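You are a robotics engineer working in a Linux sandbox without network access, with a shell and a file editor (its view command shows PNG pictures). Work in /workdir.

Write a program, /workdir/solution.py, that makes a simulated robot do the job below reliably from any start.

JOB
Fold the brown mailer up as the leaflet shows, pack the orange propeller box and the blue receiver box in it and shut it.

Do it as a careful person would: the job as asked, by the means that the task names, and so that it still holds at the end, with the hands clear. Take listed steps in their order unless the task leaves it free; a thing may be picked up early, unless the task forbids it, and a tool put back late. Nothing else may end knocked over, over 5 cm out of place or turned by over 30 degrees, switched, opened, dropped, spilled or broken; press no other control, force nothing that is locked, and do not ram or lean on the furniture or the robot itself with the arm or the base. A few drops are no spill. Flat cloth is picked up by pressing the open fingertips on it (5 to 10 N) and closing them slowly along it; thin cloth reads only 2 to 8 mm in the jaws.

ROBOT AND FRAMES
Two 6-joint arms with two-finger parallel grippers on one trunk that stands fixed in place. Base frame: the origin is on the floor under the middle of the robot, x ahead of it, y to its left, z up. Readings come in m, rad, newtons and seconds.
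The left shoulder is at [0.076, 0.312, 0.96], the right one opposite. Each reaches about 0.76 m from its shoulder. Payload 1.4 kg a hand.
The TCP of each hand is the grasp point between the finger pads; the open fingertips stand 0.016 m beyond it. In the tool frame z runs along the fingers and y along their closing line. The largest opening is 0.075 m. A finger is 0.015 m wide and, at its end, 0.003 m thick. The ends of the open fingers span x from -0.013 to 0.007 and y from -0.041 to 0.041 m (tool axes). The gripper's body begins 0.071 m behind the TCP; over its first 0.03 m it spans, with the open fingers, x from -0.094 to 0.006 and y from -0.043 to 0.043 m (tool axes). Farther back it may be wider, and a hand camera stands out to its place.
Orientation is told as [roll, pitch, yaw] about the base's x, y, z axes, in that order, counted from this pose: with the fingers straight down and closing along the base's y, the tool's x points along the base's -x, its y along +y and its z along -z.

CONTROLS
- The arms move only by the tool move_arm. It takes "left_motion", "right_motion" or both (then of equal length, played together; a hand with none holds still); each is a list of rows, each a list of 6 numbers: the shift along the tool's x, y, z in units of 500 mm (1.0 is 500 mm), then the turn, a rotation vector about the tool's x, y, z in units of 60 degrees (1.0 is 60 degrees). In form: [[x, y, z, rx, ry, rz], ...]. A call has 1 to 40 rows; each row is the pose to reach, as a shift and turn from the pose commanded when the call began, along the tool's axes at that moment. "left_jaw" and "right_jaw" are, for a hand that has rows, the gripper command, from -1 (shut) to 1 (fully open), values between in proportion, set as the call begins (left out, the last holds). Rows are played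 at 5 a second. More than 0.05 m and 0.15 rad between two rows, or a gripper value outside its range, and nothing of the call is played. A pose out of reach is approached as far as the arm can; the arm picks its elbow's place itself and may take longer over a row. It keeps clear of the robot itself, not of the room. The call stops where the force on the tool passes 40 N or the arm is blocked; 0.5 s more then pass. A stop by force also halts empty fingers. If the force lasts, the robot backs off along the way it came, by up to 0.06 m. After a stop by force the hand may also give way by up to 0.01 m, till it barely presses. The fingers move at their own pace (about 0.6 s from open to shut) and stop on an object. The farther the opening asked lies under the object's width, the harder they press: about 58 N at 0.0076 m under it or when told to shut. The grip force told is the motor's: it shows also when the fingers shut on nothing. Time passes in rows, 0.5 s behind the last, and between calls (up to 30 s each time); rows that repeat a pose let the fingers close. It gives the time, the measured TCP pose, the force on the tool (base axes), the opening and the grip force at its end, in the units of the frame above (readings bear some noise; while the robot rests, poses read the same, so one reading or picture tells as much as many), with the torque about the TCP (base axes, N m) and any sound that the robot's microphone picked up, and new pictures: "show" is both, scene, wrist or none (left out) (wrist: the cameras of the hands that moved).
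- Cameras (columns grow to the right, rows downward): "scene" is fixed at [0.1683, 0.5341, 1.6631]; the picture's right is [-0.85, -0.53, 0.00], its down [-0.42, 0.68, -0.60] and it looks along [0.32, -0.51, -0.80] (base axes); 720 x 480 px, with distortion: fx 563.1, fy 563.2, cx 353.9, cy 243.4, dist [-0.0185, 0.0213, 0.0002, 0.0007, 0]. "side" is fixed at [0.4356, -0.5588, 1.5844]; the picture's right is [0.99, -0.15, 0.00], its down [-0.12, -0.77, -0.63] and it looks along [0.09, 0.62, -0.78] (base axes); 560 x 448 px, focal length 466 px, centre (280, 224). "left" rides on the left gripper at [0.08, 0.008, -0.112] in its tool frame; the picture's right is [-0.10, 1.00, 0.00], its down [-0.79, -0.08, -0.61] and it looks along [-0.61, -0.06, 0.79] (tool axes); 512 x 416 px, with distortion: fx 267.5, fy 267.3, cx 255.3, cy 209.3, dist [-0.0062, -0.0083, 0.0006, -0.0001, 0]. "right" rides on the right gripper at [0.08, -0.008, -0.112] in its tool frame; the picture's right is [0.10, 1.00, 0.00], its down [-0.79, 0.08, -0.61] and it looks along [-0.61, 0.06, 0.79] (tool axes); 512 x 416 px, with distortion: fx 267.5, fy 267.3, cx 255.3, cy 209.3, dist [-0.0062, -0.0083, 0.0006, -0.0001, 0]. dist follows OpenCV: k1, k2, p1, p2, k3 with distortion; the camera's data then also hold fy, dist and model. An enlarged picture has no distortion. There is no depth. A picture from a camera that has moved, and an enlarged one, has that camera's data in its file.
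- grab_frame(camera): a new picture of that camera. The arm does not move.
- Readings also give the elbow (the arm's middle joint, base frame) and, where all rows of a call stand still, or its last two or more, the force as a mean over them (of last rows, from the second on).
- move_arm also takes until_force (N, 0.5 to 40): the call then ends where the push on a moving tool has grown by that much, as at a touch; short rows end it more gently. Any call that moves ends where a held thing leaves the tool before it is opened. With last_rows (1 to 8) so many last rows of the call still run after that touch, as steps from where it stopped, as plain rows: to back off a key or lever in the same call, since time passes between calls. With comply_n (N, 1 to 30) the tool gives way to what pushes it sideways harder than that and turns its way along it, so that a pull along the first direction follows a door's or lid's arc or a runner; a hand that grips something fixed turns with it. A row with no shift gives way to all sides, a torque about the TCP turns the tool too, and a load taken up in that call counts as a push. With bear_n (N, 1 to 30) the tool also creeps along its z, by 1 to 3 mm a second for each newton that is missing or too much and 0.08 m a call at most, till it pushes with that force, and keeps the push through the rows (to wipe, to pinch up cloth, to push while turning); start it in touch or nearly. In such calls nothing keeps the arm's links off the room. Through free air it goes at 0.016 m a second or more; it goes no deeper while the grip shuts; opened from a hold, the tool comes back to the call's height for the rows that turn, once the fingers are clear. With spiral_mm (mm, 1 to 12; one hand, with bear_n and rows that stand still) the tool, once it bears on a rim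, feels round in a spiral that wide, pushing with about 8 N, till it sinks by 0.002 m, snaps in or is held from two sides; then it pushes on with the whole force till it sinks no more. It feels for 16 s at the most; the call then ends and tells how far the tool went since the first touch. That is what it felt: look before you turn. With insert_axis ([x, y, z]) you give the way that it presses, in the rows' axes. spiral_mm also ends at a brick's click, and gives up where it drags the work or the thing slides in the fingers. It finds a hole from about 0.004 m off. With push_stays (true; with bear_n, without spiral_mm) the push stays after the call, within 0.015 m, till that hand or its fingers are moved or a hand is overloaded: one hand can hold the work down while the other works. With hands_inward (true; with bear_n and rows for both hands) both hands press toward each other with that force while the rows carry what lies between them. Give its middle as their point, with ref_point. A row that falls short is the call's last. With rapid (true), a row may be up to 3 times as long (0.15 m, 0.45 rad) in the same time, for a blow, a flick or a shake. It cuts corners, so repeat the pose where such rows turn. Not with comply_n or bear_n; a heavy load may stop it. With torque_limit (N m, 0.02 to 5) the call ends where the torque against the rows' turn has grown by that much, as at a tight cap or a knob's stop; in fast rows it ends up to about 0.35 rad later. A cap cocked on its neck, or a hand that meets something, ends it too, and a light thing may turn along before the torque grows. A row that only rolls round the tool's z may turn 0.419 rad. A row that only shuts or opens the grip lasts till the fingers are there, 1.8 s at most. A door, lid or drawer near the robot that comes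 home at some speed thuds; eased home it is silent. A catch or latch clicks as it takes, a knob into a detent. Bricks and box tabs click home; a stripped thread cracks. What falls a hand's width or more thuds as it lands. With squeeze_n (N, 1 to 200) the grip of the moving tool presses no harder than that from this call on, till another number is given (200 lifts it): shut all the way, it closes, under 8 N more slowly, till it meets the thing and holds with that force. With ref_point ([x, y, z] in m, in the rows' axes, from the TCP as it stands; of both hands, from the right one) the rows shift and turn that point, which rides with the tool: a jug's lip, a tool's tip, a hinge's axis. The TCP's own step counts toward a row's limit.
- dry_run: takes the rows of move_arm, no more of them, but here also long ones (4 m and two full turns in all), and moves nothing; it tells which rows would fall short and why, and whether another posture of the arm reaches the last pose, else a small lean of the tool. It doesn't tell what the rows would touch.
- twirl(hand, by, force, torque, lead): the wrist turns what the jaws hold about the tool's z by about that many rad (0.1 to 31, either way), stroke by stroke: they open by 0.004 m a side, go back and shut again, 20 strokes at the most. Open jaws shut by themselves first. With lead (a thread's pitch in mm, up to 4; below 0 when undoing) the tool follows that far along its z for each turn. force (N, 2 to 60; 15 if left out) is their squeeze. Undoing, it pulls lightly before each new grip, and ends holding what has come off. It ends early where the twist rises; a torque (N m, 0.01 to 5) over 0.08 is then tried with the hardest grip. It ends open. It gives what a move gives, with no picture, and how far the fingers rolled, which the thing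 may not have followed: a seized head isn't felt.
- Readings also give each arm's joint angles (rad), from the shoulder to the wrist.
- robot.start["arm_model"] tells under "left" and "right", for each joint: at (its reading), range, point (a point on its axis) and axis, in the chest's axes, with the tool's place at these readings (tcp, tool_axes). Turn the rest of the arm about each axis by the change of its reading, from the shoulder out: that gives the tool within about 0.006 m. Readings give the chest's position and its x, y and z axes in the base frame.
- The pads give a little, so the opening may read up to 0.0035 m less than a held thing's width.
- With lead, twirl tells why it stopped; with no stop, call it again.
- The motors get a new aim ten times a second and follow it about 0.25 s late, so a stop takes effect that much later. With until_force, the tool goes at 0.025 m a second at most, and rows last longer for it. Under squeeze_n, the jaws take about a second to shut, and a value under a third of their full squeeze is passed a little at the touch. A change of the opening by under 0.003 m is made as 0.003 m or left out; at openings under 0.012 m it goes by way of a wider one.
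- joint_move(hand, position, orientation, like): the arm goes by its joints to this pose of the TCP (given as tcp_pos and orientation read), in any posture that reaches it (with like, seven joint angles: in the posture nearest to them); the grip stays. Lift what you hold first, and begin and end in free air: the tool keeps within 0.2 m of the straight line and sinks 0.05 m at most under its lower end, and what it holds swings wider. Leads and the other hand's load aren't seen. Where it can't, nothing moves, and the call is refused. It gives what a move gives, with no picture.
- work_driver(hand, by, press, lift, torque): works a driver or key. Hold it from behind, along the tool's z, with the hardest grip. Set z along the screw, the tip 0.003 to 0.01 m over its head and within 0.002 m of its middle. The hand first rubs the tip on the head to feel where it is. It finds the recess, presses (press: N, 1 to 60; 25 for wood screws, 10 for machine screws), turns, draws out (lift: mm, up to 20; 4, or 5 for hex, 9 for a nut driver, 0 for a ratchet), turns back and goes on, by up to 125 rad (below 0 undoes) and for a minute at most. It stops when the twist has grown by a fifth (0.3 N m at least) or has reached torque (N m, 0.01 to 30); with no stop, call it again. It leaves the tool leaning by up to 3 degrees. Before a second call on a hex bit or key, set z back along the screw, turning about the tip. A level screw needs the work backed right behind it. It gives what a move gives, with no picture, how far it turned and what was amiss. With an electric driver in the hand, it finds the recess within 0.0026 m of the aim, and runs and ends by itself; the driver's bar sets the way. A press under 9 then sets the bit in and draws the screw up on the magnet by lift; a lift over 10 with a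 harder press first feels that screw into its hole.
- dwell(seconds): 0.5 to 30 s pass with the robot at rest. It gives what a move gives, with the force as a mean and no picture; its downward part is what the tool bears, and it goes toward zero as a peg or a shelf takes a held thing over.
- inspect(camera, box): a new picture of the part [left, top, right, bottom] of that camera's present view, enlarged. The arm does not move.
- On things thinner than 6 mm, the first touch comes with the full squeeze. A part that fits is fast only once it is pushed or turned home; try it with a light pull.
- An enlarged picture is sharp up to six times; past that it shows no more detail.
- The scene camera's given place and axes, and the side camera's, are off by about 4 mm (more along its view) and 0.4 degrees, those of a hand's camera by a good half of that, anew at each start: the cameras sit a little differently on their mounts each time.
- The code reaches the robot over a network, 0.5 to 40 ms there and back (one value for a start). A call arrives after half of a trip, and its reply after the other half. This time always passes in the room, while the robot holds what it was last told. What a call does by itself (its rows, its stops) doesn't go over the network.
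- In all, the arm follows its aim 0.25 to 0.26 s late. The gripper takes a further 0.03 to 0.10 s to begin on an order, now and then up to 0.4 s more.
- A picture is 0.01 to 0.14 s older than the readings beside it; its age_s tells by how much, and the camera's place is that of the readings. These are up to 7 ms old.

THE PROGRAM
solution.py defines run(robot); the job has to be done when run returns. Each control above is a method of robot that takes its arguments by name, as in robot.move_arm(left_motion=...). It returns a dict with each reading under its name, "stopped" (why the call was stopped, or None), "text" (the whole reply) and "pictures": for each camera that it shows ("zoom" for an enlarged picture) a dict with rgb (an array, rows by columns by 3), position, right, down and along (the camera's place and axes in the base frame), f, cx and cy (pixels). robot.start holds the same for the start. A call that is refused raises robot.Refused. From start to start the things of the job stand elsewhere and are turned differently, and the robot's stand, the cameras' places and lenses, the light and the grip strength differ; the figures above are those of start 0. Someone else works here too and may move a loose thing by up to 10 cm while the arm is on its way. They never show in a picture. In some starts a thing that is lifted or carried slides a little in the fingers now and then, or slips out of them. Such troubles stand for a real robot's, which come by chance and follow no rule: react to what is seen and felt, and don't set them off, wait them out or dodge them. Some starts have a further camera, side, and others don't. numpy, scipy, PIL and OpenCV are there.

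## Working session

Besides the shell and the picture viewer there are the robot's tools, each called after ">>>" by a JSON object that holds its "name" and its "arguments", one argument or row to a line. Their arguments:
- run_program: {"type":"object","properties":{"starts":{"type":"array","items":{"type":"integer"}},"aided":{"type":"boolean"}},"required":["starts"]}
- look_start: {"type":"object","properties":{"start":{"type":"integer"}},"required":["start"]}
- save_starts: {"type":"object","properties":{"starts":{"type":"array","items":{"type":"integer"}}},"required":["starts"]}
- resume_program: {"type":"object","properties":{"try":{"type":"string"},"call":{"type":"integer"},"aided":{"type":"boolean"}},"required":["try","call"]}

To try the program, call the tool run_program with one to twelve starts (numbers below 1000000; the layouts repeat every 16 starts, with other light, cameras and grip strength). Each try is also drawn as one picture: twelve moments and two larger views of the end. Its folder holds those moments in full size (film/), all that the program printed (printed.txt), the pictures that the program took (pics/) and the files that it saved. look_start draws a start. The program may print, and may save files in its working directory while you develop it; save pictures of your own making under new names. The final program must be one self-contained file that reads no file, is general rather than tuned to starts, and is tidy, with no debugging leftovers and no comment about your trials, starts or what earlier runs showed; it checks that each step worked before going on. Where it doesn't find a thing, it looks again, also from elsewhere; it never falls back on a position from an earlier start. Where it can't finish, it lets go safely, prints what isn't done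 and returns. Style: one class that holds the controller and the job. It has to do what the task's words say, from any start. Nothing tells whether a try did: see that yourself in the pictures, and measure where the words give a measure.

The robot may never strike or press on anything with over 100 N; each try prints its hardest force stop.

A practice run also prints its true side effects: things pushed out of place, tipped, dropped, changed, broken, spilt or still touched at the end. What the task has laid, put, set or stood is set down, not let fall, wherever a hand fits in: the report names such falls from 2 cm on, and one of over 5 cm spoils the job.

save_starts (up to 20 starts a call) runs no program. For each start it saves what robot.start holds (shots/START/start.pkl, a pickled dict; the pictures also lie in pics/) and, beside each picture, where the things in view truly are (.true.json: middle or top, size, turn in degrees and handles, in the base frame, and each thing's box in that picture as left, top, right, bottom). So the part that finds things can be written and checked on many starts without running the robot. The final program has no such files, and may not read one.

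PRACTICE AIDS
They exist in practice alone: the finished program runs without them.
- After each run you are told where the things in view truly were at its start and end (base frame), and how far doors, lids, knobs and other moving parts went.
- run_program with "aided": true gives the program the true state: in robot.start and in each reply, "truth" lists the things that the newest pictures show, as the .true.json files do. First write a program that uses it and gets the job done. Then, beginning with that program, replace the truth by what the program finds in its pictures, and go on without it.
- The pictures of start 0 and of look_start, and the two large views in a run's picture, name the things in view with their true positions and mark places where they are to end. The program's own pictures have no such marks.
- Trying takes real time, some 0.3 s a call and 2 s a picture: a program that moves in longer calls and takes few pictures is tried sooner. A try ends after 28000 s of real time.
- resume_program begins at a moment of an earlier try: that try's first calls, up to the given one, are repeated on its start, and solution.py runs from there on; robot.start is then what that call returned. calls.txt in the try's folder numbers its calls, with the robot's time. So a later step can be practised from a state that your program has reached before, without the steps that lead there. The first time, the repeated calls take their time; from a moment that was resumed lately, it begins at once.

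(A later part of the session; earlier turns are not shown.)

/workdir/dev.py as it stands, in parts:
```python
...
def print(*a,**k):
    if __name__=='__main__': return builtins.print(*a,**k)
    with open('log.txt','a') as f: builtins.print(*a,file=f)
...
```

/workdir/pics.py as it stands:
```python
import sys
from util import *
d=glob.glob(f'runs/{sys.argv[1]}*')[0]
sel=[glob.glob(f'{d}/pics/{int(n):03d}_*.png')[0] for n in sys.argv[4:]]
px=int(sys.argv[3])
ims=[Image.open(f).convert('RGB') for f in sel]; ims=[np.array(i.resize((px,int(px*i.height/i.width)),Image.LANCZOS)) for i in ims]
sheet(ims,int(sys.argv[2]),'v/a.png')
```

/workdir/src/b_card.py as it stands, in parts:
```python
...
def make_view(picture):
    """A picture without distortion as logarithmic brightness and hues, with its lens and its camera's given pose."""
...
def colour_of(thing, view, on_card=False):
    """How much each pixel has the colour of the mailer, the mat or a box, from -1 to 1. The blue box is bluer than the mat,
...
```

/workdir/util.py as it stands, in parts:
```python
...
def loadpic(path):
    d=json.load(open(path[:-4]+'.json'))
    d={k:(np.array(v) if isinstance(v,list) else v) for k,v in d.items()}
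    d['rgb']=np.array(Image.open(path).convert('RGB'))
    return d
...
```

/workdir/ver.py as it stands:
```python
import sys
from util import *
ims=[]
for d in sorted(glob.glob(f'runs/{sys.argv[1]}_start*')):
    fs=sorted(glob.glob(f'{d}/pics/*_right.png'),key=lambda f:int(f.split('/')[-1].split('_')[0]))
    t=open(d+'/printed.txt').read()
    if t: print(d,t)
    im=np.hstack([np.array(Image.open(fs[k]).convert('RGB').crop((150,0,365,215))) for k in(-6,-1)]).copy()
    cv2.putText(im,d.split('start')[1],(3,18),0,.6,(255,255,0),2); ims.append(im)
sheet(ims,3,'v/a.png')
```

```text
truly, at the start (base frame, m): brown mailer middle [0.337, 0.014, 0.741], turned 175.0 degrees; orange propeller box middle [0.365, 0.201, 0.748], turned -11.0 degrees; brown mailer inside top [0.337, 0.01, 0.742], turned 175.0 degrees; blue receiver box middle [0.405, -0.324, 0.748], turned 57.0 degrees; brown mailer lid middle [0.323, -0.143, 0.741], turned to -0.0 degrees (shut 90.0, open 0.0); brown mailer back wall middle [0.33, -0.065, 0.741], turned to -0.0 degrees (shut 90.0, open 0.0); brown mailer right lid wing middle [0.224, -0.136, 0.741], turned to 0.0 degrees (shut 90.0, open 0.0); brown mailer tuck flap middle [0.316, -0.218, 0.741], turned to -0.0 degrees (shut 90.0, open 0.0); brown mailer right back ear middle [0.225, -0.054, 0.741], turned to 0.0 degrees (shut 90.0, open 0.0); brown mailer left lid wing middle [0.421, -0.153, 0.741], turned to 0.0 degrees (shut 90.0, open 0.0); brown mailer left back ear middle [0.435, -0.073, 0.741], turned to 0.0 degrees (shut 90.0, open 0.0); brown mailer right outer wall middle [0.223, 0.024, 0.741], turned to -0.0 degrees (shut 90.0, open 0.0); brown mailer right front ear middle [0.239, 0.101, 0.741], turned to -0.0 degrees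 (shut 90.0, open 0.0); brown mailer left outer wall middle [0.451, 0.004, 0.741], turned to -0.0 degrees (shut 90.0, open 0.0); brown mailer right wall top middle [0.192, 0.027, 0.741], turned to -0.0 degrees (shut 90.0, open 0.0); brown mailer front wall middle [0.344, 0.093, 0.741], turned to 0.0 degrees (shut 90.0, open 0.0)
truly, at the end (base frame, m): brown mailer middle [0.41, -0.021, 0.741], turned -92.0 degrees; orange propeller box middle [0.441, -0.02, 0.75], turned -92.0 degrees; brown mailer inside top [0.414, -0.022, 0.742], turned -92.0 degrees; blue receiver box middle [0.398, -0.018, 0.75], turned 88.0 degrees; yellow flight battery middle [0.309, -0.465, 0.75], turned -78.0 degrees; scrap tray middle [0.369, 0.445, 0.755], turned -90.0 degrees; orange propeller middle [0.389, -0.465, 0.768], turned -95.0 degrees; quadcopter motor middle [0.234, -0.47, 0.754], turned 30.0 degrees; blue propeller middle [0.444, -0.465, 0.768], turned -92.0 degrees; long peg board middle [0.444, -0.465, 0.755], turned -90.0 degrees; white aerial middle [0.499, -0.465, 0.79], turned -90.0 degrees; quadcopter motor middle [0.234, -0.535, 0.754], turned -50.0 degrees; brown mailer right wall top middle [0.408, -0.105, 0.798], turned to 88.1 degrees (shut 90.0, open 0.0); brown mailer right front ear middle [0.379, -0.104, 0.768], turned to 89.4 degrees (shut 90.0, open 0.0); brown mailer right outer wall middle [0.408, -0.107, 0.77], turned to 89.5 degrees (shut 90.0, open 0.0); brown mailer right inner wall middle [0.408, -0.102, 0.77], turned to 91.1 degrees (shut 90.0, open 0.0)
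truly, parts that move: brown mailer lid turns from 90 (shut) to 0 (open) degrees: -0 at the start, -59.8 to 91.3 on the way, 91.3 at the end; brown mailer back wall turns from 90 (shut) to 0 (open) degrees: -0 at the start, -0.7 to 149.9 on the way, 91.1 at the end; brown mailer right lid wing turns from 90 (shut) to 0 (open) degrees: 0 at the start, 0 to 156.2 on the way, 92.8 at the end; brown mailer tuck flap turns from 90 (shut) to 0 (open) degrees: -0 at the start, -0 to 124.7 on the way, 88.3 at the end; brown mailer right back ear turns from 90 (shut) to 0 (open) degrees: 0 at the start, -21.6 to 145.5 on the way, 89.4 at the end; brown mailer left lid wing turns from 90 (shut) to 0 (open) degrees: 0 at the start, 0 to 156.6 on the way, 93 at the end; brown mailer left back ear turns from 90 (shut) to 0 (open) degrees: 0 at the start, -21.6 to 140.8 on the way, 89.5 at the end; brown mailer right outer wall turns from 90 (shut) to 0 (open) degrees: -0 at the start, -0.3 to 93.1 on the way, 89.5 at the end

start 152: the program ran to its end; ended at 1363 s after 737 calls; force stops 0; side effects: none; picture: runs/108_start152/film.png
truly, at the start (base frame, m): brown mailer middle [0.391, -0.023, 0.741], turned -159.0 degrees; orange propeller box middle [0.323, 0.196, 0.748], turned 96.0 degrees; brown mailer inside top [0.393, -0.027, 0.742], turned -159.0 degrees; blue receiver box middle [0.336, -0.42, 0.748], turned 20.0 degrees; brown mailer right lid wing middle [0.356, -0.207, 0.741], turned to 0.0 degrees (shut 90.0, open 0.0); brown mailer right back ear middle [0.321, -0.134, 0.741], turned to 0.0 degrees (shut 90.0, open 0.0); brown mailer front wall middle [0.363, 0.051, 0.741], turned to 0.0 degrees (shut 90.0, open 0.0); brown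 mailer lid middle [0.448, -0.17, 0.741], turned to -0.0 degrees (shut 90.0, open 0.0); brown mailer back wall middle [0.42, -0.097, 0.741], turned to -0.0 degrees (shut 90.0, open 0.0); brown mailer right front ear middle [0.265, 0.012, 0.741], turned to -0.0 degrees (shut 90.0, open 0.0); brown mailer right outer wall middle [0.284, -0.064, 0.741], turned to -0.0 degrees (shut 90.0, open 0.0); brown mailer tuck flap middle [0.475, -0.241, 0.741], turned to -0.0 degrees (shut 90.0, open 0.0); brown mailer right wall top middle [0.256, -0.075, 0.741], turned to -0.0 degrees (shut 90.0, open 0.0); brown mailer left front ear middle [0.462, 0.087, 0.741], turned to -0.0 degrees (shut 90.0, open 0.0); brown mailer right inner wall middle [0.228, -0.086, 0.741], turned to -0.0 degrees (shut 90.0, open 0.0); brown mailer left lid wing middle [0.54, -0.136, 0.741], turned to 0.0 degrees (shut 90.0, open 0.0)
truly, at the end (base frame, m): brown mailer middle [0.417, -0.075, 0.741], turned -92.0 degrees; orange propeller box middle [0.447, -0.078, 0.75], turned 88.0 degrees; blue receiver box middle [0.405, -0.072, 0.75], turned 88.0 degrees; scrap tray middle [0.419, 0.345, 0.755], turned -90.0 degrees; brown mailer right wall top middle [0.413, -0.159, 0.798], turned to 88.3 degrees (shut 90.0, open 0.0); brown mailer right front ear middle [0.384, -0.158, 0.768], turned to 89.4 degrees (shut 90.0, open 0.0); brown mailer right outer wall middle [0.413, -0.161, 0.77], turned to 89.5 degrees (shut 90.0, open 0.0); brown mailer right inner wall middle [0.414, -0.156, 0.77], turned to 91.0 degrees (shut 90.0, open 0.0); brown mailer right lid wing middle [0.414, -0.152, 0.775], turned to 91.3 degrees (shut 90.0, open 0.0); arm middle [0.356, 0.555, 0.763], turned -140.0 degrees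; gold thumb nut middle [0.409, 0.546, 0.768], turned -90.0 degrees; quadcopter motor middle [0.284, -0.57, 0.754], turned 30.0 degrees; yellow flight battery middle [0.359, -0.565, 0.75], turned -78.0 degrees; brown mailer front wall middle [0.366, -0.073, 0.769], turned to 89.4 degrees (shut 90.0, open 0.0); brown mailer tuck flap middle [0.368, -0.073, 0.768], turned to 88.1 degrees (shut 90.0, open 0.0); brown mailer lid middle [0.417, -0.075, 0.796], turned to 91.5 degrees (shut 90.0, open 0.0)
truly, parts that move: brown mailer right lid wing turns from 90 (shut) to 0 (open) degrees: 0 at the start, 0 to 153.8 on the way, 91.3 at the end; brown mailer right back ear turns from 90 (shut) to 0 (open) degrees: 0 at the start, -25.7 to 141.1 on the way, 89.4 at the end; brown mailer front wall turns from 90 (shut) to 0 (open) degrees: 0 at the start, 0 to 144.9 on the way, 89.4 at the end; brown mailer lid turns from 90 (shut) to 0 (open) degrees: -0 at the start, -61.1 to 91.5 on the way, 91.5 at the end; brown mailer back wall turns from 90 (shut) to 0 (open) degrees: -0 at the start, -0.6 to 151.2 on the way, 90.9 at the end; brown mailer right front ear turns from 90 (shut) to 0 (open) degrees: -0 at the start, -14.3 to 150.3 on the way, 89.4 at the end; brown mailer right outer wall turns from 90 (shut) to 0 (open) degrees: -0 at the start, -0.2 to 92.4 on the way, 89.5 at the end; brown mailer tuck flap turns from 90 (shut) to 0 (open) degrees: -0 at the start, -0 to 114.1 on the way, 88.1 at the end

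start 159: the program ran to its end; ended at 1094 s after 571 calls; force stops 1, the hardest at 40 N; side effects: none; picture: runs/108_start159/film.png
truly, at the start (base frame, m): brown mailer middle [0.451, 0.067, 0.741], turned -89.0 degrees; orange propeller box middle [0.656, 0.296, 0.748], turned -115.0 degrees; brown mailer inside top [0.455, 0.067, 0.742], turned -89.0 degrees; blue receiver box middle [0.52, -0.239, 0.748], turned 134.0 degrees; brown mailer left front ear middle [0.371, 0.171, 0.741], turned to -0.0 degrees (shut 90.0, open 0.0); brown mailer left wall top middle [0.448, 0.212, 0.741], turned to -0.0 degrees (shut 90.0, open 0.0); brown mailer left outer wall middle [0.448, 0.181, 0.741], turned to -0.0 degrees (shut 90.0, open 0.0); brown mailer left inner wall middle [0.447, 0.242, 0.741], turned to -0.0 degrees (shut 90.0, open 0.0); brown mailer front wall middle [0.372, 0.065, 0.741], turned to 0.0 degrees (shut 90.0, open 0.0); brown mailer left back ear middle [0.526, 0.174, 0.741], turned to 0.0 degrees (shut 90.0, open 0.0); brown mailer right front ear middle [0.375, -0.04, 0.741], turned to -0.0 degrees (shut 90.0, open 0.0); brown mailer back wall middle [0.531, 0.069, 0.741], turned to -0.0 degrees (shut 90.0, open 0.0); brown mailer right wall top middle [0.454, -0.078, 0.741], turned to -0.0 degrees (shut 90.0, open 0.0); brown mailer right outer wall middle [0.453, -0.048, 0.741], turned to -0.0 degrees (shut 90.0, open 0.0); brown mailer right inner wall middle [0.455, -0.108, 0.741], turned to -0.0 degrees (shut 90.0, open 0.0); brown mailer left lid wing middle [0.608, 0.169, 0.741], turned to 0.0 degrees (shut 90.0, open 0.0)
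truly, at the end (base frame, m): brown mailer middle [0.404, 0.006, 0.741], turned -90.0 degrees; orange propeller box middle [0.656, 0.296, 0.748], turned -115.0 degrees; brown mailer inside top [0.408, 0.006, 0.742], turned -90.0 degrees; blue receiver box middle [0.518, -0.269, 0.748], turned 180.0 degrees; quadcopter motor middle [0.384, -0.47, 0.754], turned 30.0 degrees; yellow flight battery middle [0.459, -0.465, 0.75], turned -78.0 degrees; quadcopter motor middle [0.384, -0.535, 0.754], turned -50.0 degrees; brown mailer left wall top middle [0.403, 0.09, 0.798], turned to 90.2 degrees (shut 90.0, open 0.0); brown mailer left lid wing middle [0.471, 0.106, 0.846], turned to 0.2 degrees (shut 90.0, open 0.0); brown mailer left front ear middle [0.374, 0.09, 0.768], turned to 89.4 degrees (shut 90.0, open 0.0); brown mailer right wall top middle [0.404, -0.077, 0.798], turned to 86.9 degrees (shut 90.0, open 0.0); brown mailer left outer wall middle [0.403, 0.092, 0.77], turned to 89.5 degrees (shut 90.0, open 0.0); brown mailer right lid wing middle [0.472, -0.092, 0.846], turned to 0.3 degrees (shut 90.0, open 0.0); scrap tray middle [0.519, 0.445, 0.755], turned -90.0 degrees; brown mailer left inner wall middle [0.403, 0.087, 0.77], turned to 89.1 degrees (shut 90.0, open 0.0); brown mailer right outer wall middle [0.404, -0.08, 0.77], turned to 89.5 degrees (shut 90.0, open 0.0)
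truly, parts that move: brown mailer left front ear turns from 90 (shut) to 0 (open) degrees: -0 at the start, -17.6 to 148.9 on the way, 89.4 at the end; brown mailer left wall top turns from 90 (shut) to 0 (open) degrees: -0 at the start, -0.1 to 91.4 on the way, 90.2 at the end; brown mailer left outer wall turns from 90 (shut) to 0 (open) degrees: -0 at the start, -0.3 to 91.8 on the way, 89.5 at the end; brown mailer left inner wall turns from 90 (shut) to 0 (open) degrees: -0 at the start, -0.1 to 102.3 on the way, 89.1 at the end; brown mailer front wall turns from 90 (shut) to 0 (open) degrees: 0 at the start, 0 to 145.7 on the way, 90.2 at the end; brown mailer left back ear turns from 90 (shut) to 0 (open) degrees: 0 at the start, -17.8 to 140.4 on the way, 89.4 at the end; brown mailer right front ear turns from 90 (shut) to 0 (open) degrees: -0 at the start, -17.6 to 150.8 on the way, 89.4 at the end; brown mailer back wall turns from 90 (shut) to 0 (open) degrees: -0 at the start, -0.2 to 148.6 on the way, 89.4 at the end
Stopped, as the orange box is not packed. Not done: packing, room for the tuck flap, the wings, the tuck flap, shutting the lid.

start 165: the program ran to its end; ended at 1369 s after 749 calls; force stops 1, the hardest at 40 N; side effects: none; picture: runs/108_start165/film.png
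truly, at the start (base frame, m): brown mailer middle [0.447, 0.033, 0.741], turned 57.0 degrees; orange propeller box middle [0.423, 0.302, 0.748], turned -111.0 degrees; brown mailer inside top [0.443, 0.035, 0.742], turned 57.0 degrees; blue receiver box middle [0.594, -0.22, 0.748], turned -137.0 degrees; yellow flight battery middle [0.359, -0.465, 0.75], turned -78.0 degrees; orange propeller middle [0.439, -0.465, 0.768], turned -95.0 degrees; quadcopter motor middle [0.284, -0.535, 0.754], turned -50.0 degrees; quadcopter motor middle [0.284, -0.47, 0.754], turned 30.0 degrees; blue propeller middle [0.494, -0.465, 0.768], turned -92.0 degrees; white aerial middle [0.549, -0.465, 0.79], turned -90.0 degrees; long peg board middle [0.494, -0.465, 0.755], turned -90.0 degrees; quadcopter frame middle [0.419, -0.706, 0.76], turned -90.0 degrees; arm middle [0.356, 0.655, 0.763], turned -140.0 degrees; scrap tray middle [0.419, 0.445, 0.755], turned -90.0 degrees; gold thumb nut middle [0.409, 0.646, 0.768], turned -90.0 degrees; top deck middle [0.409, 0.7, 0.766], turned -90.0 degrees
truly, at the end (base frame, m): brown mailer middle [0.4, -0.027, 0.741], turned -92.0 degrees; orange propeller box middle [0.43, -0.027, 0.75], turned -92.0 degrees; brown mailer inside top [0.404, -0.027, 0.742], turned -92.0 degrees; blue receiver box middle [0.388, -0.024, 0.75], turned -92.0 degrees; quadcopter motor middle [0.284, -0.47, 0.754], turned 30.0 degrees; yellow flight battery middle [0.359, -0.465, 0.75], turned -78.0 degrees; scrap tray middle [0.419, 0.445, 0.755], turned -90.0 degrees; orange propeller middle [0.439, -0.465, 0.768], turned -95.0 degrees; quadcopter motor middle [0.284, -0.535, 0.754], turned -50.0 degrees; brown mailer right wall top middle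 [0.397, -0.111, 0.798], turned to 87.9 degrees (shut 90.0, open 0.0); brown mailer right outer wall middle [0.397, -0.113, 0.77], turned to 89.5 degrees (shut 90.0, open 0.0); blue propeller middle [0.494, -0.465, 0.768], turned -92.0 degrees; brown mailer right inner wall middle [0.397, -0.108, 0.77], turned to 91.3 degrees (shut 90.0, open 0.0); brown mailer right lid wing middle [0.397, -0.104, 0.775], turned to 90.1 degrees (shut 90.0, open 0.0); long peg board middle [0.494, -0.465, 0.755], turned -90.0 degrees; white aerial middle [0.549, -0.465, 0.79], turned -90.0 degrees
truly, parts that move: brown mailer right lid wing turns from 90 (shut) to 0 (open) degrees: 0 at the start, 0 to 151.9 on the way, 90.1 at the end; brown mailer tuck flap turns from 90 (shut) to 0 (open) degrees: -0 at the start, -1.6 to 120.4 on the way, 88.1 at the end; brown mailer lid turns from 90 (shut) to 0 (open) degrees: -0 at the start, -60.3 to 91.5 on the way, 91.5 at the end; brown mailer right back ear turns from 90 (shut) to 0 (open) degrees: 0 at the start, -23.2 to 143.3 on the way, 89.4 at the end; brown mailer left inner wall turns from 90 (shut) to 0 (open) degrees: -0 at the start, -0.4 to 108.4 on the way, 85.1 at the end; brown mailer back wall turns from 90 (shut) to 0 (open) degrees: -0 at the start, -0.2 to 150.4 on the way, 90.9 at the end; brown mailer right outer wall turns from 90 (shut) to 0 (open) degrees: -0 at the start, -0.2 to 92.4 on the way, 89.5 at the end; brown mailer right wall top turns from 90 (shut) to 0 (open) degrees: -0 at the start, -1.3 to 103.3 on the way, 87.9 at the end

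start 169: the program ran to its end; ended at 1386 s after 729 calls; force stops 0; side effects: none; picture: runs/108_start169/film.png
truly, at the start (base frame, m): brown mailer middle [0.463, -0.127, 0.741], turned -128.0 degrees; orange propeller box middle [0.339, 0.097, 0.748], turned -4.0 degrees; brown mailer inside top [0.466, -0.129, 0.742], turned -128.0 degrees; blue receiver box middle [0.401, -0.369, 0.748], turned 176.0 degrees; brown mailer right inner wall middle [0.356, -0.266, 0.741], turned to -0.0 degrees (shut 90.0, open 0.0); brown mailer right wall top middle [0.374, -0.242, 0.741], turned to -0.0 degrees (shut 90.0, open 0.0); brown mailer right outer wall middle [0.393, -0.217, 0.741], turned to -0.0 degrees (shut 90.0, open 0.0); brown mailer right back ear middle [0.46, -0.258, 0.741], turned to 0.0 degrees (shut 90.0, open 0.0); brown mailer right front ear middle [0.337, -0.163, 0.741], turned to -0.0 degrees (shut 90.0, open 0.0); brown mailer front wall middle [0.401, -0.078, 0.741], turned to 0.0 degrees (shut 90.0, open 0.0); brown mailer right lid wing middle [0.529, -0.302, 0.741], turned to 0.0 degrees (shut 90.0, open 0.0); brown mailer left front ear middle [0.466, 0.004, 0.741], turned to -0.0 degrees (shut 90.0, open 0.0); brown mailer back wall middle [0.526, -0.176, 0.741], turned to -0.0 degrees (shut 90.0, open 0.0); brown mailer lid middle [0.588, -0.223, 0.741], turned to -0.0 degrees (shut 90.0, open 0.0); brown mailer left outer wall middle [0.533, -0.036, 0.741], turned to -0.0 degrees (shut 90.0, open 0.0); yellow flight battery middle [0.409, -0.565, 0.75], turned -78.0 degrees
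truly, at the end (base frame, m): brown mailer middle [0.416, -0.071, 0.741], turned -91.0 degrees; orange propeller box middle [0.446, -0.075, 0.75], turned -91.0 degrees; brown mailer right wall top middle [0.414, -0.155, 0.798], turned to 89.3 degrees (shut 90.0, open 0.0); scrap tray middle [0.469, 0.345, 0.755], turned -90.0 degrees; brown mailer right front ear middle [0.385, -0.154, 0.768], turned to 89.4 degrees (shut 90.0, open 0.0); brown mailer right outer wall middle [0.414, -0.157, 0.77], turned to 89.5 degrees (shut 90.0, open 0.0); brown mailer right lid wing middle [0.414, -0.149, 0.775], turned to 90.8 degrees (shut 90.0, open 0.0); brown mailer right inner wall middle [0.414, -0.152, 0.77], turned to 90.0 degrees (shut 90.0, open 0.0); arm middle [0.406, 0.555, 0.763], turned -140.0 degrees; quadcopter motor middle [0.334, -0.57, 0.754], turned 30.0 degrees; brown mailer front wall middle [0.365, -0.07, 0.769], turned to 89.4 degrees (shut 90.0, open 0.0); gold thumb nut middle [0.459, 0.546, 0.768], turned -90.0 degrees; brown mailer tuck flap middle [0.367, -0.07, 0.768], turned to 88.1 degrees (shut 90.0, open 0.0); brown mailer lid middle [0.416, -0.071, 0.796], turned to 91.5 degrees (shut 90.0, open 0.0); yellow flight battery middle [0.409, -0.565, 0.75], turned -78.0 degrees; brown mailer back wall middle [0.467, -0.073, 0.77], turned to 90.9 degrees (shut 90.0, open 0.0)
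truly, parts that move: brown mailer right inner wall turns from 90 (shut) to 0 (open) degrees: -0 at the start, -0.1 to 107.9 on the way, 90 at the end; brown mailer right wall top turns from 90 (shut) to 0 (open) degrees: -0 at the start, -1.1 to 103.6 on the way, 89.3 at the end; brown mailer right outer wall turns from 90 (shut) to 0 (open) degrees: -0 at the start, -0.2 to 92 on the way, 89.5 at the end; brown mailer right back ear turns from 90 (shut) to 0 (open) degrees: 0 at the start, -22.4 to 141.1 on the way, 89.4 at the end; brown mailer right front ear turns from 90 (shut) to 0 (open) degrees: -0 at the start, -13.6 to 149 on the way, 89.4 at the end; brown mailer front wall turns from 90 (shut) to 0 (open) degrees: 0 at the start, 0 to 144.6 on the way, 89.4 at the end; brown mailer right lid wing turns from 90 (shut) to 0 (open) degrees: 0 at the start, 0 to 153 on the way, 90.8 at the end; brown mailer left front ear turns from 90 (shut) to 0 (open) degrees: -0 at the start, -13.6 to 145.6 on the way, 89.4 at the end

start 171: the program ran to its end; ended at 1306 s after 693 calls; force stops 0; side effects: none; picture: runs/108_start171/film.png
truly, at the start (base frame, m): brown mailer middle [0.299, -0.056, 0.741], turned -106.0 degrees; orange propeller box middle [0.447, 0.141, 0.748], turned 97.0 degrees; brown mailer inside top [0.303, -0.057, 0.742], turned -106.0 degrees; blue receiver box middle [0.309, -0.406, 0.748], turned 24.0 degrees; scrap tray middle [0.369, 0.395, 0.755], turned -90.0 degrees; arm middle [0.306, 0.605, 0.763], turned -140.0 degrees; gold thumb nut middle [0.359, 0.596, 0.768], turned -90.0 degrees; brown mailer right inner wall middle [0.252, -0.225, 0.741], turned to -0.0 degrees (shut 90.0, open 0.0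); brown mailer right back ear middle [0.346, -0.179, 0.741], turned to 0.0 degrees (shut 90.0, open 0.0); brown mailer right wall top middle [0.26, -0.196, 0.741], turned to -0.0 degrees (shut 90.0, open 0.0); brown mailer right lid wing middle [0.426, -0.194, 0.741], turned to 0.0 degrees (shut 90.0, open 0.0); brown mailer right outer wall middle [0.269, -0.166, 0.741], turned to -0.0 degrees (shut 90.0, open 0.0); arm middle [0.412, 0.605, 0.763], turned -40.0 degrees; top deck middle [0.359, 0.65, 0.766], turned -90.0 degrees; brown mailer right front ear middle [0.196, -0.137, 0.741], turned to -0.0 degrees (shut 90.0, open 0.0); carbon bottom plate middle [0.359, 0.65, 0.754], turned -90.0 degrees
truly, at the end (base frame, m): brown mailer middle [0.409, -0.039, 0.741], turned -92.0 degrees; orange propeller box middle [0.439, -0.038, 0.75], turned 88.0 degrees; brown mailer inside top [0.413, -0.039, 0.742], turned -92.0 degrees; blue receiver box middle [0.396, -0.039, 0.75], turned 88.0 degrees; scrap tray middle [0.369, 0.395, 0.755], turned -90.0 degrees; yellow flight battery middle [0.309, -0.515, 0.75], turned -78.0 degrees; orange propeller middle [0.389, -0.515, 0.768], turned -95.0 degrees; brown mailer right wall top middle [0.406, -0.122, 0.798], turned to 87.3 degrees (shut 90.0, open 0.0); quadcopter motor middle [0.234, -0.52, 0.754], turned 30.0 degrees; brown mailer right front ear middle [0.377, -0.121, 0.768], turned to 89.4 degrees (shut 90.0, open 0.0); brown mailer right outer wall middle [0.406, -0.125, 0.77], turned to 89.5 degrees (shut 90.0, open 0.0); brown mailer right inner wall middle [0.406, -0.12, 0.77], turned to 92.0 degrees (shut 90.0, open 0.0); brown mailer right lid wing middle [0.406, -0.116, 0.775], turned to 91.0 degrees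 (shut 90.0, open 0.0); blue propeller middle [0.444, -0.515, 0.768], turned -92.0 degrees; long peg board middle [0.444, -0.515, 0.755], turned -90.0 degrees; white aerial middle [0.499, -0.515, 0.79], turned -90.0 degrees
truly, parts that move: brown mailer right inner wall turns from 90 (shut) to 0 (open) degrees: -0 at the start, -0.1 to 105.6 on the way, 92 at the end; brown mailer right back ear turns from 90 (shut) to 0 (open) degrees: 0 at the start, -22.5 to 145.8 on the way, 89.5 at the end; brown mailer right wall top turns from 90 (shut) to 0 (open) degrees: -0 at the start, -0 to 103.6 on the way, 87.3 at the end; brown mailer right lid wing turns from 90 (shut) to 0 (open) degrees: 0 at the start, 0 to 153.9 on the way, 91 at the end; brown mailer right outer wall turns from 90 (shut) to 0 (open) degrees: -0 at the start, -0.2 to 92.7 on the way, 89.5 at the end; brown mailer right front ear turns from 90 (shut) to 0 (open) degrees: -0 at the start, -20.1 to 147.5 on the way, 89.4 at the end; brown mailer left inner wall turns from 90 (shut) to 0 (open) degrees: -0 at the start, -0 to 108 on the way, 84.6 at the end; brown mailer left wall top turns from 90 (shut) to 0 (open) degrees: -0 at the start, -1.3 to 98 on the way, 94.7 at the end
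```

```bash
cd /workdir && python ver.py 108; awk '$1>=440' runs/108_start159/calls.txt | cut -c1-60 | awk '{printf "%s:%s:%s ",$1,$2,substr($4,1,4)}'; ls runs/108_start159/pics | tail -120 | grep png | tr '\n' ' '
```

```text
runs/108_start159 Stopped, as the orange box is not packed. Not done: packing, room for the tuck flap, the wings, the tuck flap, shutting the lid.

440:869.1:move 441:870.7:move 442:874.5:move 443:874.5:grab 444:874.5:insp 445:879.9:move 446:883.0:move 447:887.0:move 448:887.8:move 449:888.5:move 450:889.2:move 451:890.0:move 452:890.7:move 453:891.5:move 454:892.2:move 455:892.9:move 456:893.0:grab 457:893.0:insp 458:896.7:move 459:902.4:move 460:903.6:move 461:904.6:move 462:905.6:move 463:906.6:move 464:907.5:move 465:908.6:move 466:910.6:move 467:911.7:move 468:912.8:move 469:914.5:move 470:915.8:move 471:917.4:move 472:920.7:move 473:920.8:grab 474:920.8:insp 475:925.6:move 476:928.2:move 477:928.2:grab 478:928.2:grab 479:932.8:move 480:937.9:move 481:939.6:move 482:941.7:move 483:947.9:move 484:949.6:move 485:951.0:move 486:955.8:move 487:955.9:grab 488:955.9:grab 489:960.6:move 490:960.7:grab 491:960.7:grab 492:960.7:grab 493:960.8:grab 494:964.0:move 495:969.2:move 496:969.3:grab 497:970.7:move 498:971.9:move 499:977.2:move 500:977.2:grab 501:977.2:grab 502:981.9:move 503:981.9:grab 504:982.0:grab 505:982.0:grab 506:982.0:grab 507:985.3:move 508:990.5:move 509:990.5:grab 510:992.0:move 511:993.1:move 512:998.4:move 513:998.4:grab 514:998.5:grab 515:1003.1:move 516:1003.1:grab 517:1003.1:grab 518:1003.2:grab 519:1003.2:grab 520:1006.4:move 521:1011.6:move 522:1011.6:grab 523:1013.1:move 524:1014.2:move 525:1019.5:move 526:1019.5:grab 527:1019.5:grab 528:1024.2:move 529:1024.2:grab 530:1024.2:grab 531:1024.3:grab 532:1024.3:grab 533:1027.5:move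 534:1032.7:move 535:1032.8:grab 536:1034.2:move 537:1035.4:move 538:1040.6:move 539:1040.7:grab 540:1040.7:grab 541:1045.3:move 542:1045.4:grab 543:1045.4:grab 544:1045.5:grab 545:1045.5:grab 546:1048.8:move 547:1054.0:move 548:1054.0:grab 549:1055.5:move 550:1056.6:move 551:1061.9:move 552:1061.9:grab 553:1062.0:grab 554:1066.6:move 555:1066.7:grab 556:1066.7:grab 557:1066.8:grab 558:1066.8:grab 559:1070.0:move 560:1075.2:move 561:1075.2:grab 562:1076.7:move 563:1077.8:move 564:1083.1:move 565:1083.1:grab 566:1083.2:grab 567:1085.2:move 568:1087.2:move 569:1088.5:move 570:1090.4:move 571:1093.7:move 439_zoom.png 440_zoom.png 451_left.png 452_zoom.png 461_left.png 462_zoom.png 470_left.png 471_zoom.png 489_left.png 490_zoom.png 502_right.png 503_zoom.png 520_right.png 521_zoom.png 524_left.png 525_right.png 535_left.png 536_right.png 538_scene.png 539_right.png 540_left.png 541_side.png 544_left.png 548_left.png 549_right.png 551_scene.png 552_right.png 553_left.png 554_side.png 557_left.png 561_left.png 562_right.png 564_scene.png 565_right.png 566_left.png 567_side.png 570_left.png 574_left.png 575_right.png 577_scene.png 578_right.png 579_left.png 580_side.png 583_left.png 587_left.png 588_right.png 590_scene.png 591_right.png 592_left.png 593_side.png 596_left.png 600_left.png 601_right.png 603_scene.png 604_right.png 605_left.png 606_side.png 609_left.png 613_left.png 614_right.png 
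```

View /workdir/v/a.png

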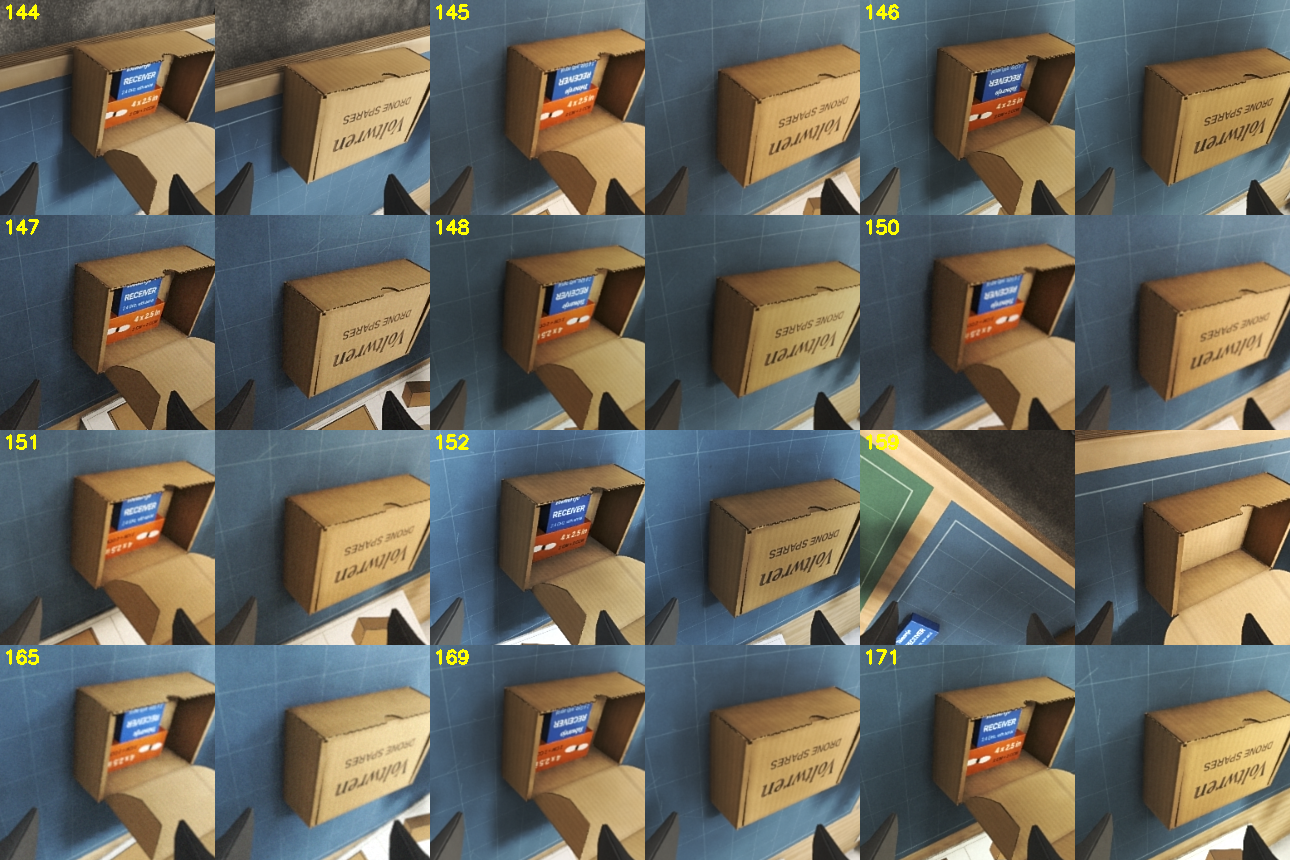

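```bash
cd /workdir && python pics.py 108_start159 3 460 538 540 541 544 557 570
```

```text
(no output)
```

View /workdir/v/a.png

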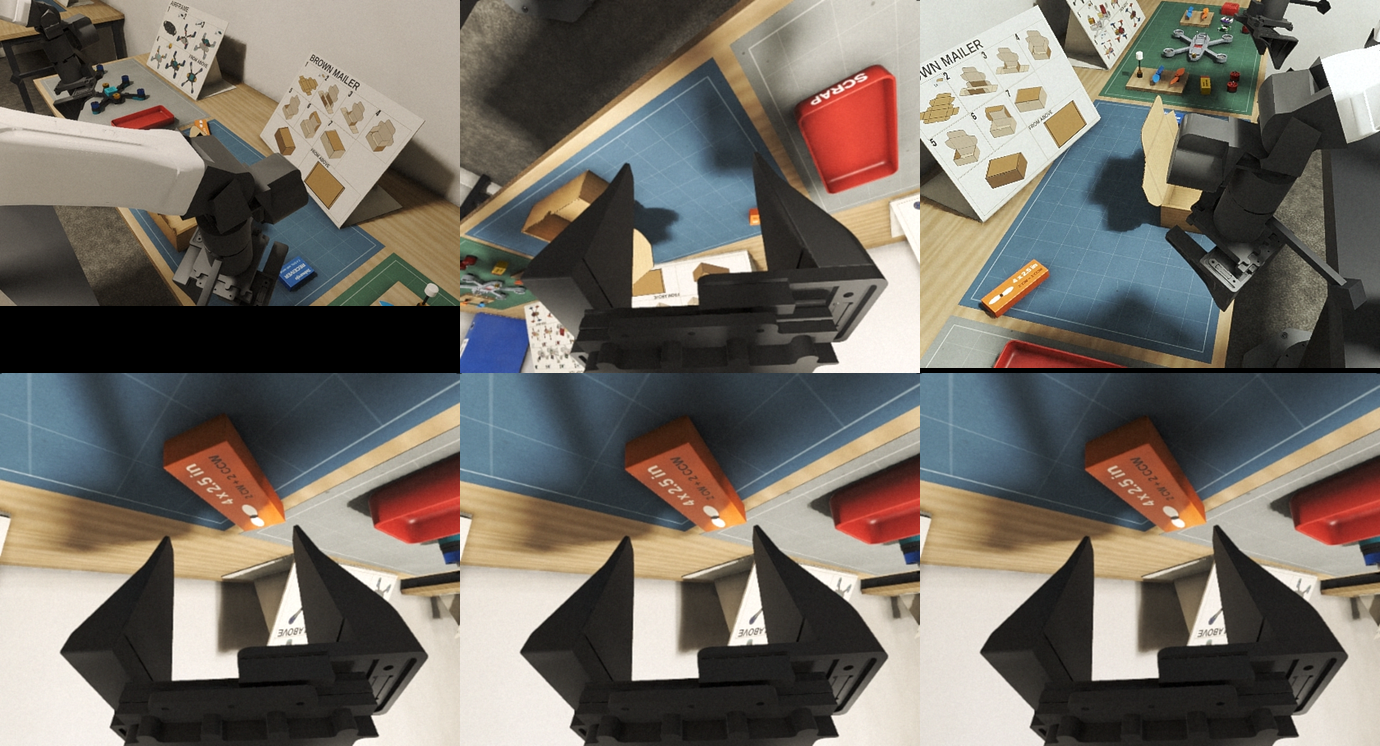

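```bash
cd /workdir && sed -n 60,239p src/b_card.py
```

```text
BOXES = {'orange': np.array([110.0, 38, 17]), 'blue': np.array([66.0, 46, 17])}
BOX_SHEETS = {name: make_sheet(box_panels(size)) for name, size in BOXES.items()}


def panel_frames(fold, sheet=BLANK):
    """For each panel, the pose that takes its middle plane from the flat sheet to its place at these fold angles."""
    frames = {}
    for name, parent in sheet.parents.items():
        crease, back = sheet.creases[name]
        frames[name] = frames[parent] @ crease @ turn('y', -fold[name]) @ back if parent else shift(z=CARD / 2)
    return frames


def make_view(picture):
    """A picture without distortion as logarithmic brightness and hues, with its lens and its camera's given pose."""
    focal, centre = np.array([picture['f'], picture.get('fy', picture['f'])]), np.array([picture['cx'], picture['cy']])
    lens = np.array([[focal[0], 0, centre[0]], [0, focal[1], centre[1]], [0, 0, 1]])
    maps = cv2.initUndistortRectifyMap(lens, np.array(picture.get('dist', [0.0] * 5), float), None, lens,
                                       picture['rgb'].shape[1::-1], cv2.CV_32FC1)
    rgb = cv2.remap(picture['rgb'].astype(np.float32), *maps, cv2.INTER_LINEAR, borderMode=cv2.BORDER_REPLICATE)
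    red, green, blue = np.log(cv2.GaussianBlur(rgb, (0, 0), 0.7) + 12).transpose(2, 0, 1)
    pose = shift(*np.array(picture['position']) * 1000 - [0, 0, TABLE_HEIGHT])
    pose[:3, :3] = Rotation.from_matrix(np.c_[picture['right'], picture['down'], picture['along']]).as_matrix()
    return SimpleNamespace(focal=focal, centre=centre, given=pose, pose=pose, free=np.ones(red.shape, np.float32),
                           light=(red + green + blue) / 3, warmth=red - blue - 0.05, green=green - (red + blue) / 2)


def project(view, points):
    local = (np.asarray(points, float) - view.pose[:3, 3]) @ view.pose[:3, :3]
    return local[..., :2] / np.maximum(local[..., 2:], 20) * view.focal + view.centre


def on_table(view, pixels, height=0.0):
    """Where the rays through the pixels meet a level plane."""
    rays = np.insert((pixels - view.centre) / view.focal, 2, 1, -1) @ view.pose[:3, :3].T
    return view.pose[:3, 3] + rays * (height - view.pose[2, 3]) / np.minimum(rays[..., 2:], -1e-3)


def sample(image, pixels):
    grid = pixels.astype(np.float32).reshape(-1, pixels.shape[-2], 2)
    return cv2.remap(image, grid, None, cv2.INTER_LINEAR).reshape(pixels.shape[:-1])


def plan(views, feature, height=0.0):
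    """The views' mean of a feature over the table, as seen from above; zero where none of them sees it."""
    points, total, weights = np.insert(PLAN, 2, height, -1), 0, 0.05
    for view in views:
        pixels = project(view, points)
        weight = sample(view.free, pixels)
        total, weights = total + weight * sample(feature(view), pixels), weights + weight
    return (total / weights).astype(np.float32)


def search(image, outline, border, step):
    """The pose at which an outline (a map at 1 mm) is best filled, and its border best left empty, in a plan image; and
    how well, up to 1."""
    outline = np.uint8(outline)
    ring = cv2.dilate(outline, np.ones((2 * border + 1,) * 2)) - outline
    weights = (outline / outline.sum() - ring / ring.sum()).astype(np.float32) * 8
    span = np.arange(-1, 1.01, 1 / np.ceil(np.hypot(*np.argwhere(ring).T - 300).max() / 4))
    offsets = np.stack(np.meshgrid(*[span * (len(span) - 1) * 2] * 2, indexing='ij'), -1)
    best = -1, None
    for yaw in range(0, 360, step):
        template = sample(weights, offsets @ turn('z', yaw)[:2, :2] + 300)
        _, score, _, (column, row) = cv2.minMaxLoc(cv2.filter2D(image, -1, template, borderType=cv2.BORDER_CONSTANT))
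        best = max(best, (score, shift(*PLAN[row, column]) @ turn('z', yaw)), key=lambda choice: choice[0])
    return best[::-1]


def colour_of(thing, view, on_card=False):
    """How much each pixel has the colour of the mailer, the mat or a box, from -1 to 1. The blue box is bluer than the mat,
    and the orange one redder than card, which is itself redder in the shade and in warm light."""
    red_over_green, green_over_blue = view.warmth / 2 - view.green, view.warmth / 2 + view.green
    mat = np.minimum((-view.warmth - 0.15) / 0.08, (0.03 - green_over_blue) / 0.05)
    card = np.interp(np.exp(view.light), [90, 145], [0.48, 0.36] if on_card else [0.46, 0.22])
    margins = {'mailer': [view.warmth / 0.25],
               'mat': [mat],
               'blue': [(np.median(np.append(green_over_blue[mat > 0], -0.17)) - green_over_blue - 0.125) / 0.08],
               'orange': [(red_over_green - card) / 0.08, (green_over_blue - 0.4) / 0.12]}
    return np.clip(np.min(margins[thing], 0), -1, 1)


def finger_apex(image, guess):
    """The topmost point of the dark finger near a pixel."""
    left, top = np.round(guess).astype(int) - 20
    patch = cv2.resize(image[top:top + 44, left:left + 41], None, fx=4, fy=4, interpolation=cv2.INTER_CUBIC)
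    labels = cv2.connectedComponents(np.uint8(patch < np.percentile(patch, [3, 55]).mean()))[1]
    rows, columns = np.nonzero(labels == np.bincount(labels[labels > 0]).argmax())
    end = rows < rows.min() + 16
    return np.array([columns[end].mean() - 1.5, rows.min() - 2]) / 4 + [left, top]


def draw(view, sheet, pose, fold):
    """The outlines of a folded sheet in a view: their corners' pixels, and for the pieces between them the middle, the
    outward direction and a weight, which is zero where no edge would show."""
    frames = pose @ np.array(list(panel_frames(fold, sheet).values()))
    turns, places = frames[:, :3, :3], frames[:, :3, 3]
    eyes = np.einsum('fji,fj->fi', turns, view.pose[:3, 3] - places)
    facing = np.sign(eyes[:, 2])
    points = sheet.points + np.outer(facing[sheet.panel], [0, 0, CARD / 2])
    points = np.einsum('nij,nj->ni', turns[sheet.panel], points) + places[sheet.panel]
    local = ((points + points[sheet.following]) / 2 - places[:, None]) @ turns
    behind, pieces = np.nonzero(local[..., 2] * facing[:, None] < -CARD)
    eye, end = eyes[behind], local[behind, pieces]
    hits = np.clip(eye[:, :2] + (end - eye)[:, :2] * eye[:, 2:] / (eye - end)[:, 2:] + 300.5, 0, 599).astype(int)
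    shown = sheet.cut | sheet.hinged & (np.abs([fold[name] for name in sheet.parents]) > 35)[sheet.panel]
    shown[pieces[sheet.chart[hits[:, 1], hits[:, 0]] == behind]] = False
    corners = project(view, points)
    way, middles = corners[sheet.following] - corners, (corners[sheet.following] + corners) / 2
    length = np.hypot(*way.T) + 1e-6
    outward = way[:, ::-1] * [-1, 1] * (facing[sheet.panel] / length)[:, None]
    return corners, middles, outward, shown * np.minimum(length / 6, 1) * (sample(view.free, middles) > 0.99)


def track(views, sheet, shape, doubt, pairs=()):
    """Fit a sheet to the views. `shape` gives its pose and fold angles from values that are expected to lie within `doubt`
    of zero; `pairs` of them are also tried against each other. Each view's `match` image tells how much a pixel speaks
    for the sheet (1) or against it (-1).
    Returns the values, their information matrix, the share of the outline that was found, and a score by which fits to
    the same views compare."""
    def coarse_score(values):
        score = -0.3 * np.sum((values / doubt) ** 2)
        for view, (cover, edges) in zip(views, maps):
            corners, middles, outward, weight = draw(view, sheet, *shape(values))
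            mask = np.zeros(cover.shape, np.uint8)
            for row in sheet.rows:
                cv2.fillPoly(mask, [np.clip(corners[row] * 4 - 6, -3e4, 3e4).astype(np.int32)], 1, shift=4)
            column, row = (np.round(middles[weight > 0]) // 2).astype(int).T
            slant = np.round(np.arctan2(*outward[weight > 0].T[::-1]) * 8 / np.pi).astype(int) % 8
            crowd = np.maximum(1 - cdist(middles[weight > 0], middles[weight > 0]) / 9, 0) @ weight[weight > 0]
            score += cover[mask > 0].sum() + weight[weight > 0] / np.maximum(crowd / 1.5, 1) @ edges[slant, row, column]
        return score

    def coarse_maps(view):
        slopes = np.array([[cv2.Sobel(image, -1, *order) / 4 for order in ((1, 0), (0, 1))] for image in (view.light, view.warmth)])
        across = np.array([np.linalg.norm(slopes[:, 0] * cos(slant) + slopes[:, 1] * sin(slant), axis=0)
                           for slant in np.arange(8) * 22.5])
        edges = np.minimum(np.maximum(across - np.roll(across, 4, 0), 0) / 0.16, 1).astype(np.float32)
        edges = [cv2.GaussianBlur(cv2.dilate(edge, np.ones((3, 3))), (0, 0), 1.6)[::2, ::2] - 0.3 for edge in edges]
        return cv2.blur(view.match * view.free, (4, 4))[2::4, 2::4] / 6, np.array(edges)

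    def find_edges(view, values, reach):
        _, middles, outward, weight = draw(view, sheet, *shape(values))
        steps = np.arange(-reach - 2.5, reach + 2.6, 0.5)
        lines = middles[:, None] + outward[:, None] * steps[:, None]
        light, warmth, match, free = (sample(image, lines) for image in (view.light, view.warmth, view.colour, view.free))
        strength = np.hypot(light[:, 7:-3] - light[:, 3:-7], warmth[:, 7:-3] - warmth[:, 3:-7])
        strength *= (match[:, :-10] > 0.25) * (free[:, 10:] > 0.99)
        steps = steps[5:-5]
        best = (np.minimum(strength, 0.3 + strength / 5) * np.exp(-0.5 * (steps / reach) ** 2)).argmax(1)
        near = strength ** 4 * (np.abs(steps - steps[best, None]) < 1.6)
        offset = near @ steps / (near.sum(1) + 1e-12)
        clearness = np.clip((strength[np.arange(len(best)), best] - 0.05) / 0.15, 0, 1)
        return middles + outward * offset[:, None], outward, weight, clearness

    def misses(values):
        return np.concatenate([((draw(view, sheet, *shape(values))[1] - pixels) * outward).sum(1)
                               for view, (pixels, outward, *_) in zip(views, found)])

    maps, values, units = [coarse_maps(view) for view in views], np.zeros(len(doubt)), np.eye(len(doubt))
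    ways = [*(units * doubt), *((units[a] - units[b]) * min(doubt[a], doubt[b]) for a, b in pairs)]
    for span, count in ((2.5, 13), (1.2, 9), (0.5, 7), (0.2, 7)):
        for way in ways:
            if span * way.max() > 3.2:
                values = max((values + way * step for step in np.linspace(-span, span, count)), key=coarse_score)
    for reach in (9, 6, 4, 3, 2, 2):
        found = [find_edges(view, values, reach) for view in views]
        weight, strength = (np.concatenate([edges[k] for edges in found]) for k in (2, 3))
        miss = misses(values)
        slope = np.array([misses(values + 0.05 * unit) - miss for unit in units]).T / 0.05
        step = np.zeros(len(doubt))
        for _ in range(5):
            trust = weight * strength / (1 + ((miss + slope @ step) / (reach / 3)) ** 2) / 4
            information = slope.T * trust @ slope + np.diag(doubt ** -2.0)
            step = -np.linalg.solve(information, slope.T @ (trust * miss) + values / doubt ** 2)
        values = values + step
    share = 4 * trust.sum() / (weight.sum() + 10)
    return SimpleNamespace(values=values, information=information, found=share, score=coarse_score(values))
```

```bash
cd /workdir && cat > t23.py <<'EOF'
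exec(open('rp.py').read())
D='runs/108_start159/pics/'
def pic(n): return loadpic(glob.glob(D+f'{n:03d}_*.png')[0])
names=sorted(glob.glob(D+'*.png')); print([f.split('/')[-1][:-4] for f in names[:45]])
ims=[]
for n in (544,541,538):
    p=pic(n); v=make_view(p); c=colour_of('orange',v)
    ims+=[cv2.resize(p['rgb'],(512,416)),cv2.resize(np.dstack([np.uint8((c+1)*127)]*3),(512,416))]
    if n==544:
        for xy in ((215,120),(230,130),(290,160),(270,100),(215,70),(100,170),(150,190)): print(xy,p['rgb'][xy[1],xy[0]],(v.warmth/2-v.green)[xy[1],xy[0]].round(2),(v.warmth/2+v.green)[xy[1],xy[0]].round(2),np.exp(v.light)[xy[1],xy[0]].round())
csheet(ims,2,'v/a.png')
EOF
python t23.py
```

```text
['000_left', '000_right', '000_scene', '000_side', '002_scene', '003_side', '007_left', '008_zoom', '010_left', '011_zoom', '014_left', '015_zoom', '017_left', '020_left', '023_left', '025_left', '028_left', '030_left', '033_left', '035_left', '039_right', '040_zoom', '043_right', '045_right', '046_zoom', '049_right', '050_zoom', '052_right', '055_right', '057_right', '060_right', '062_right', '065_right', '067_right', '070_scene', '071_right', '072_left', '073_side', '075_scene', '076_right', '077_left', '078_side', '080_scene', '081_right', '082_left']
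(215, 120) [163  85  62] 0.56 0.27 106.0
(230, 130) [202 154 131] 0.25 0.15 162.0
(290, 160) [245 161  78] 0.36 0.58 161.0
(270, 100) [132  58  34] 0.68 0.39 81.0
(215, 70) [62 34 19] 0.48 0.38 46.0
(100, 170) [113  86  61] 0.22 0.28 96.0
(150, 190) [163 131  86] 0.17 0.34 139.0
```

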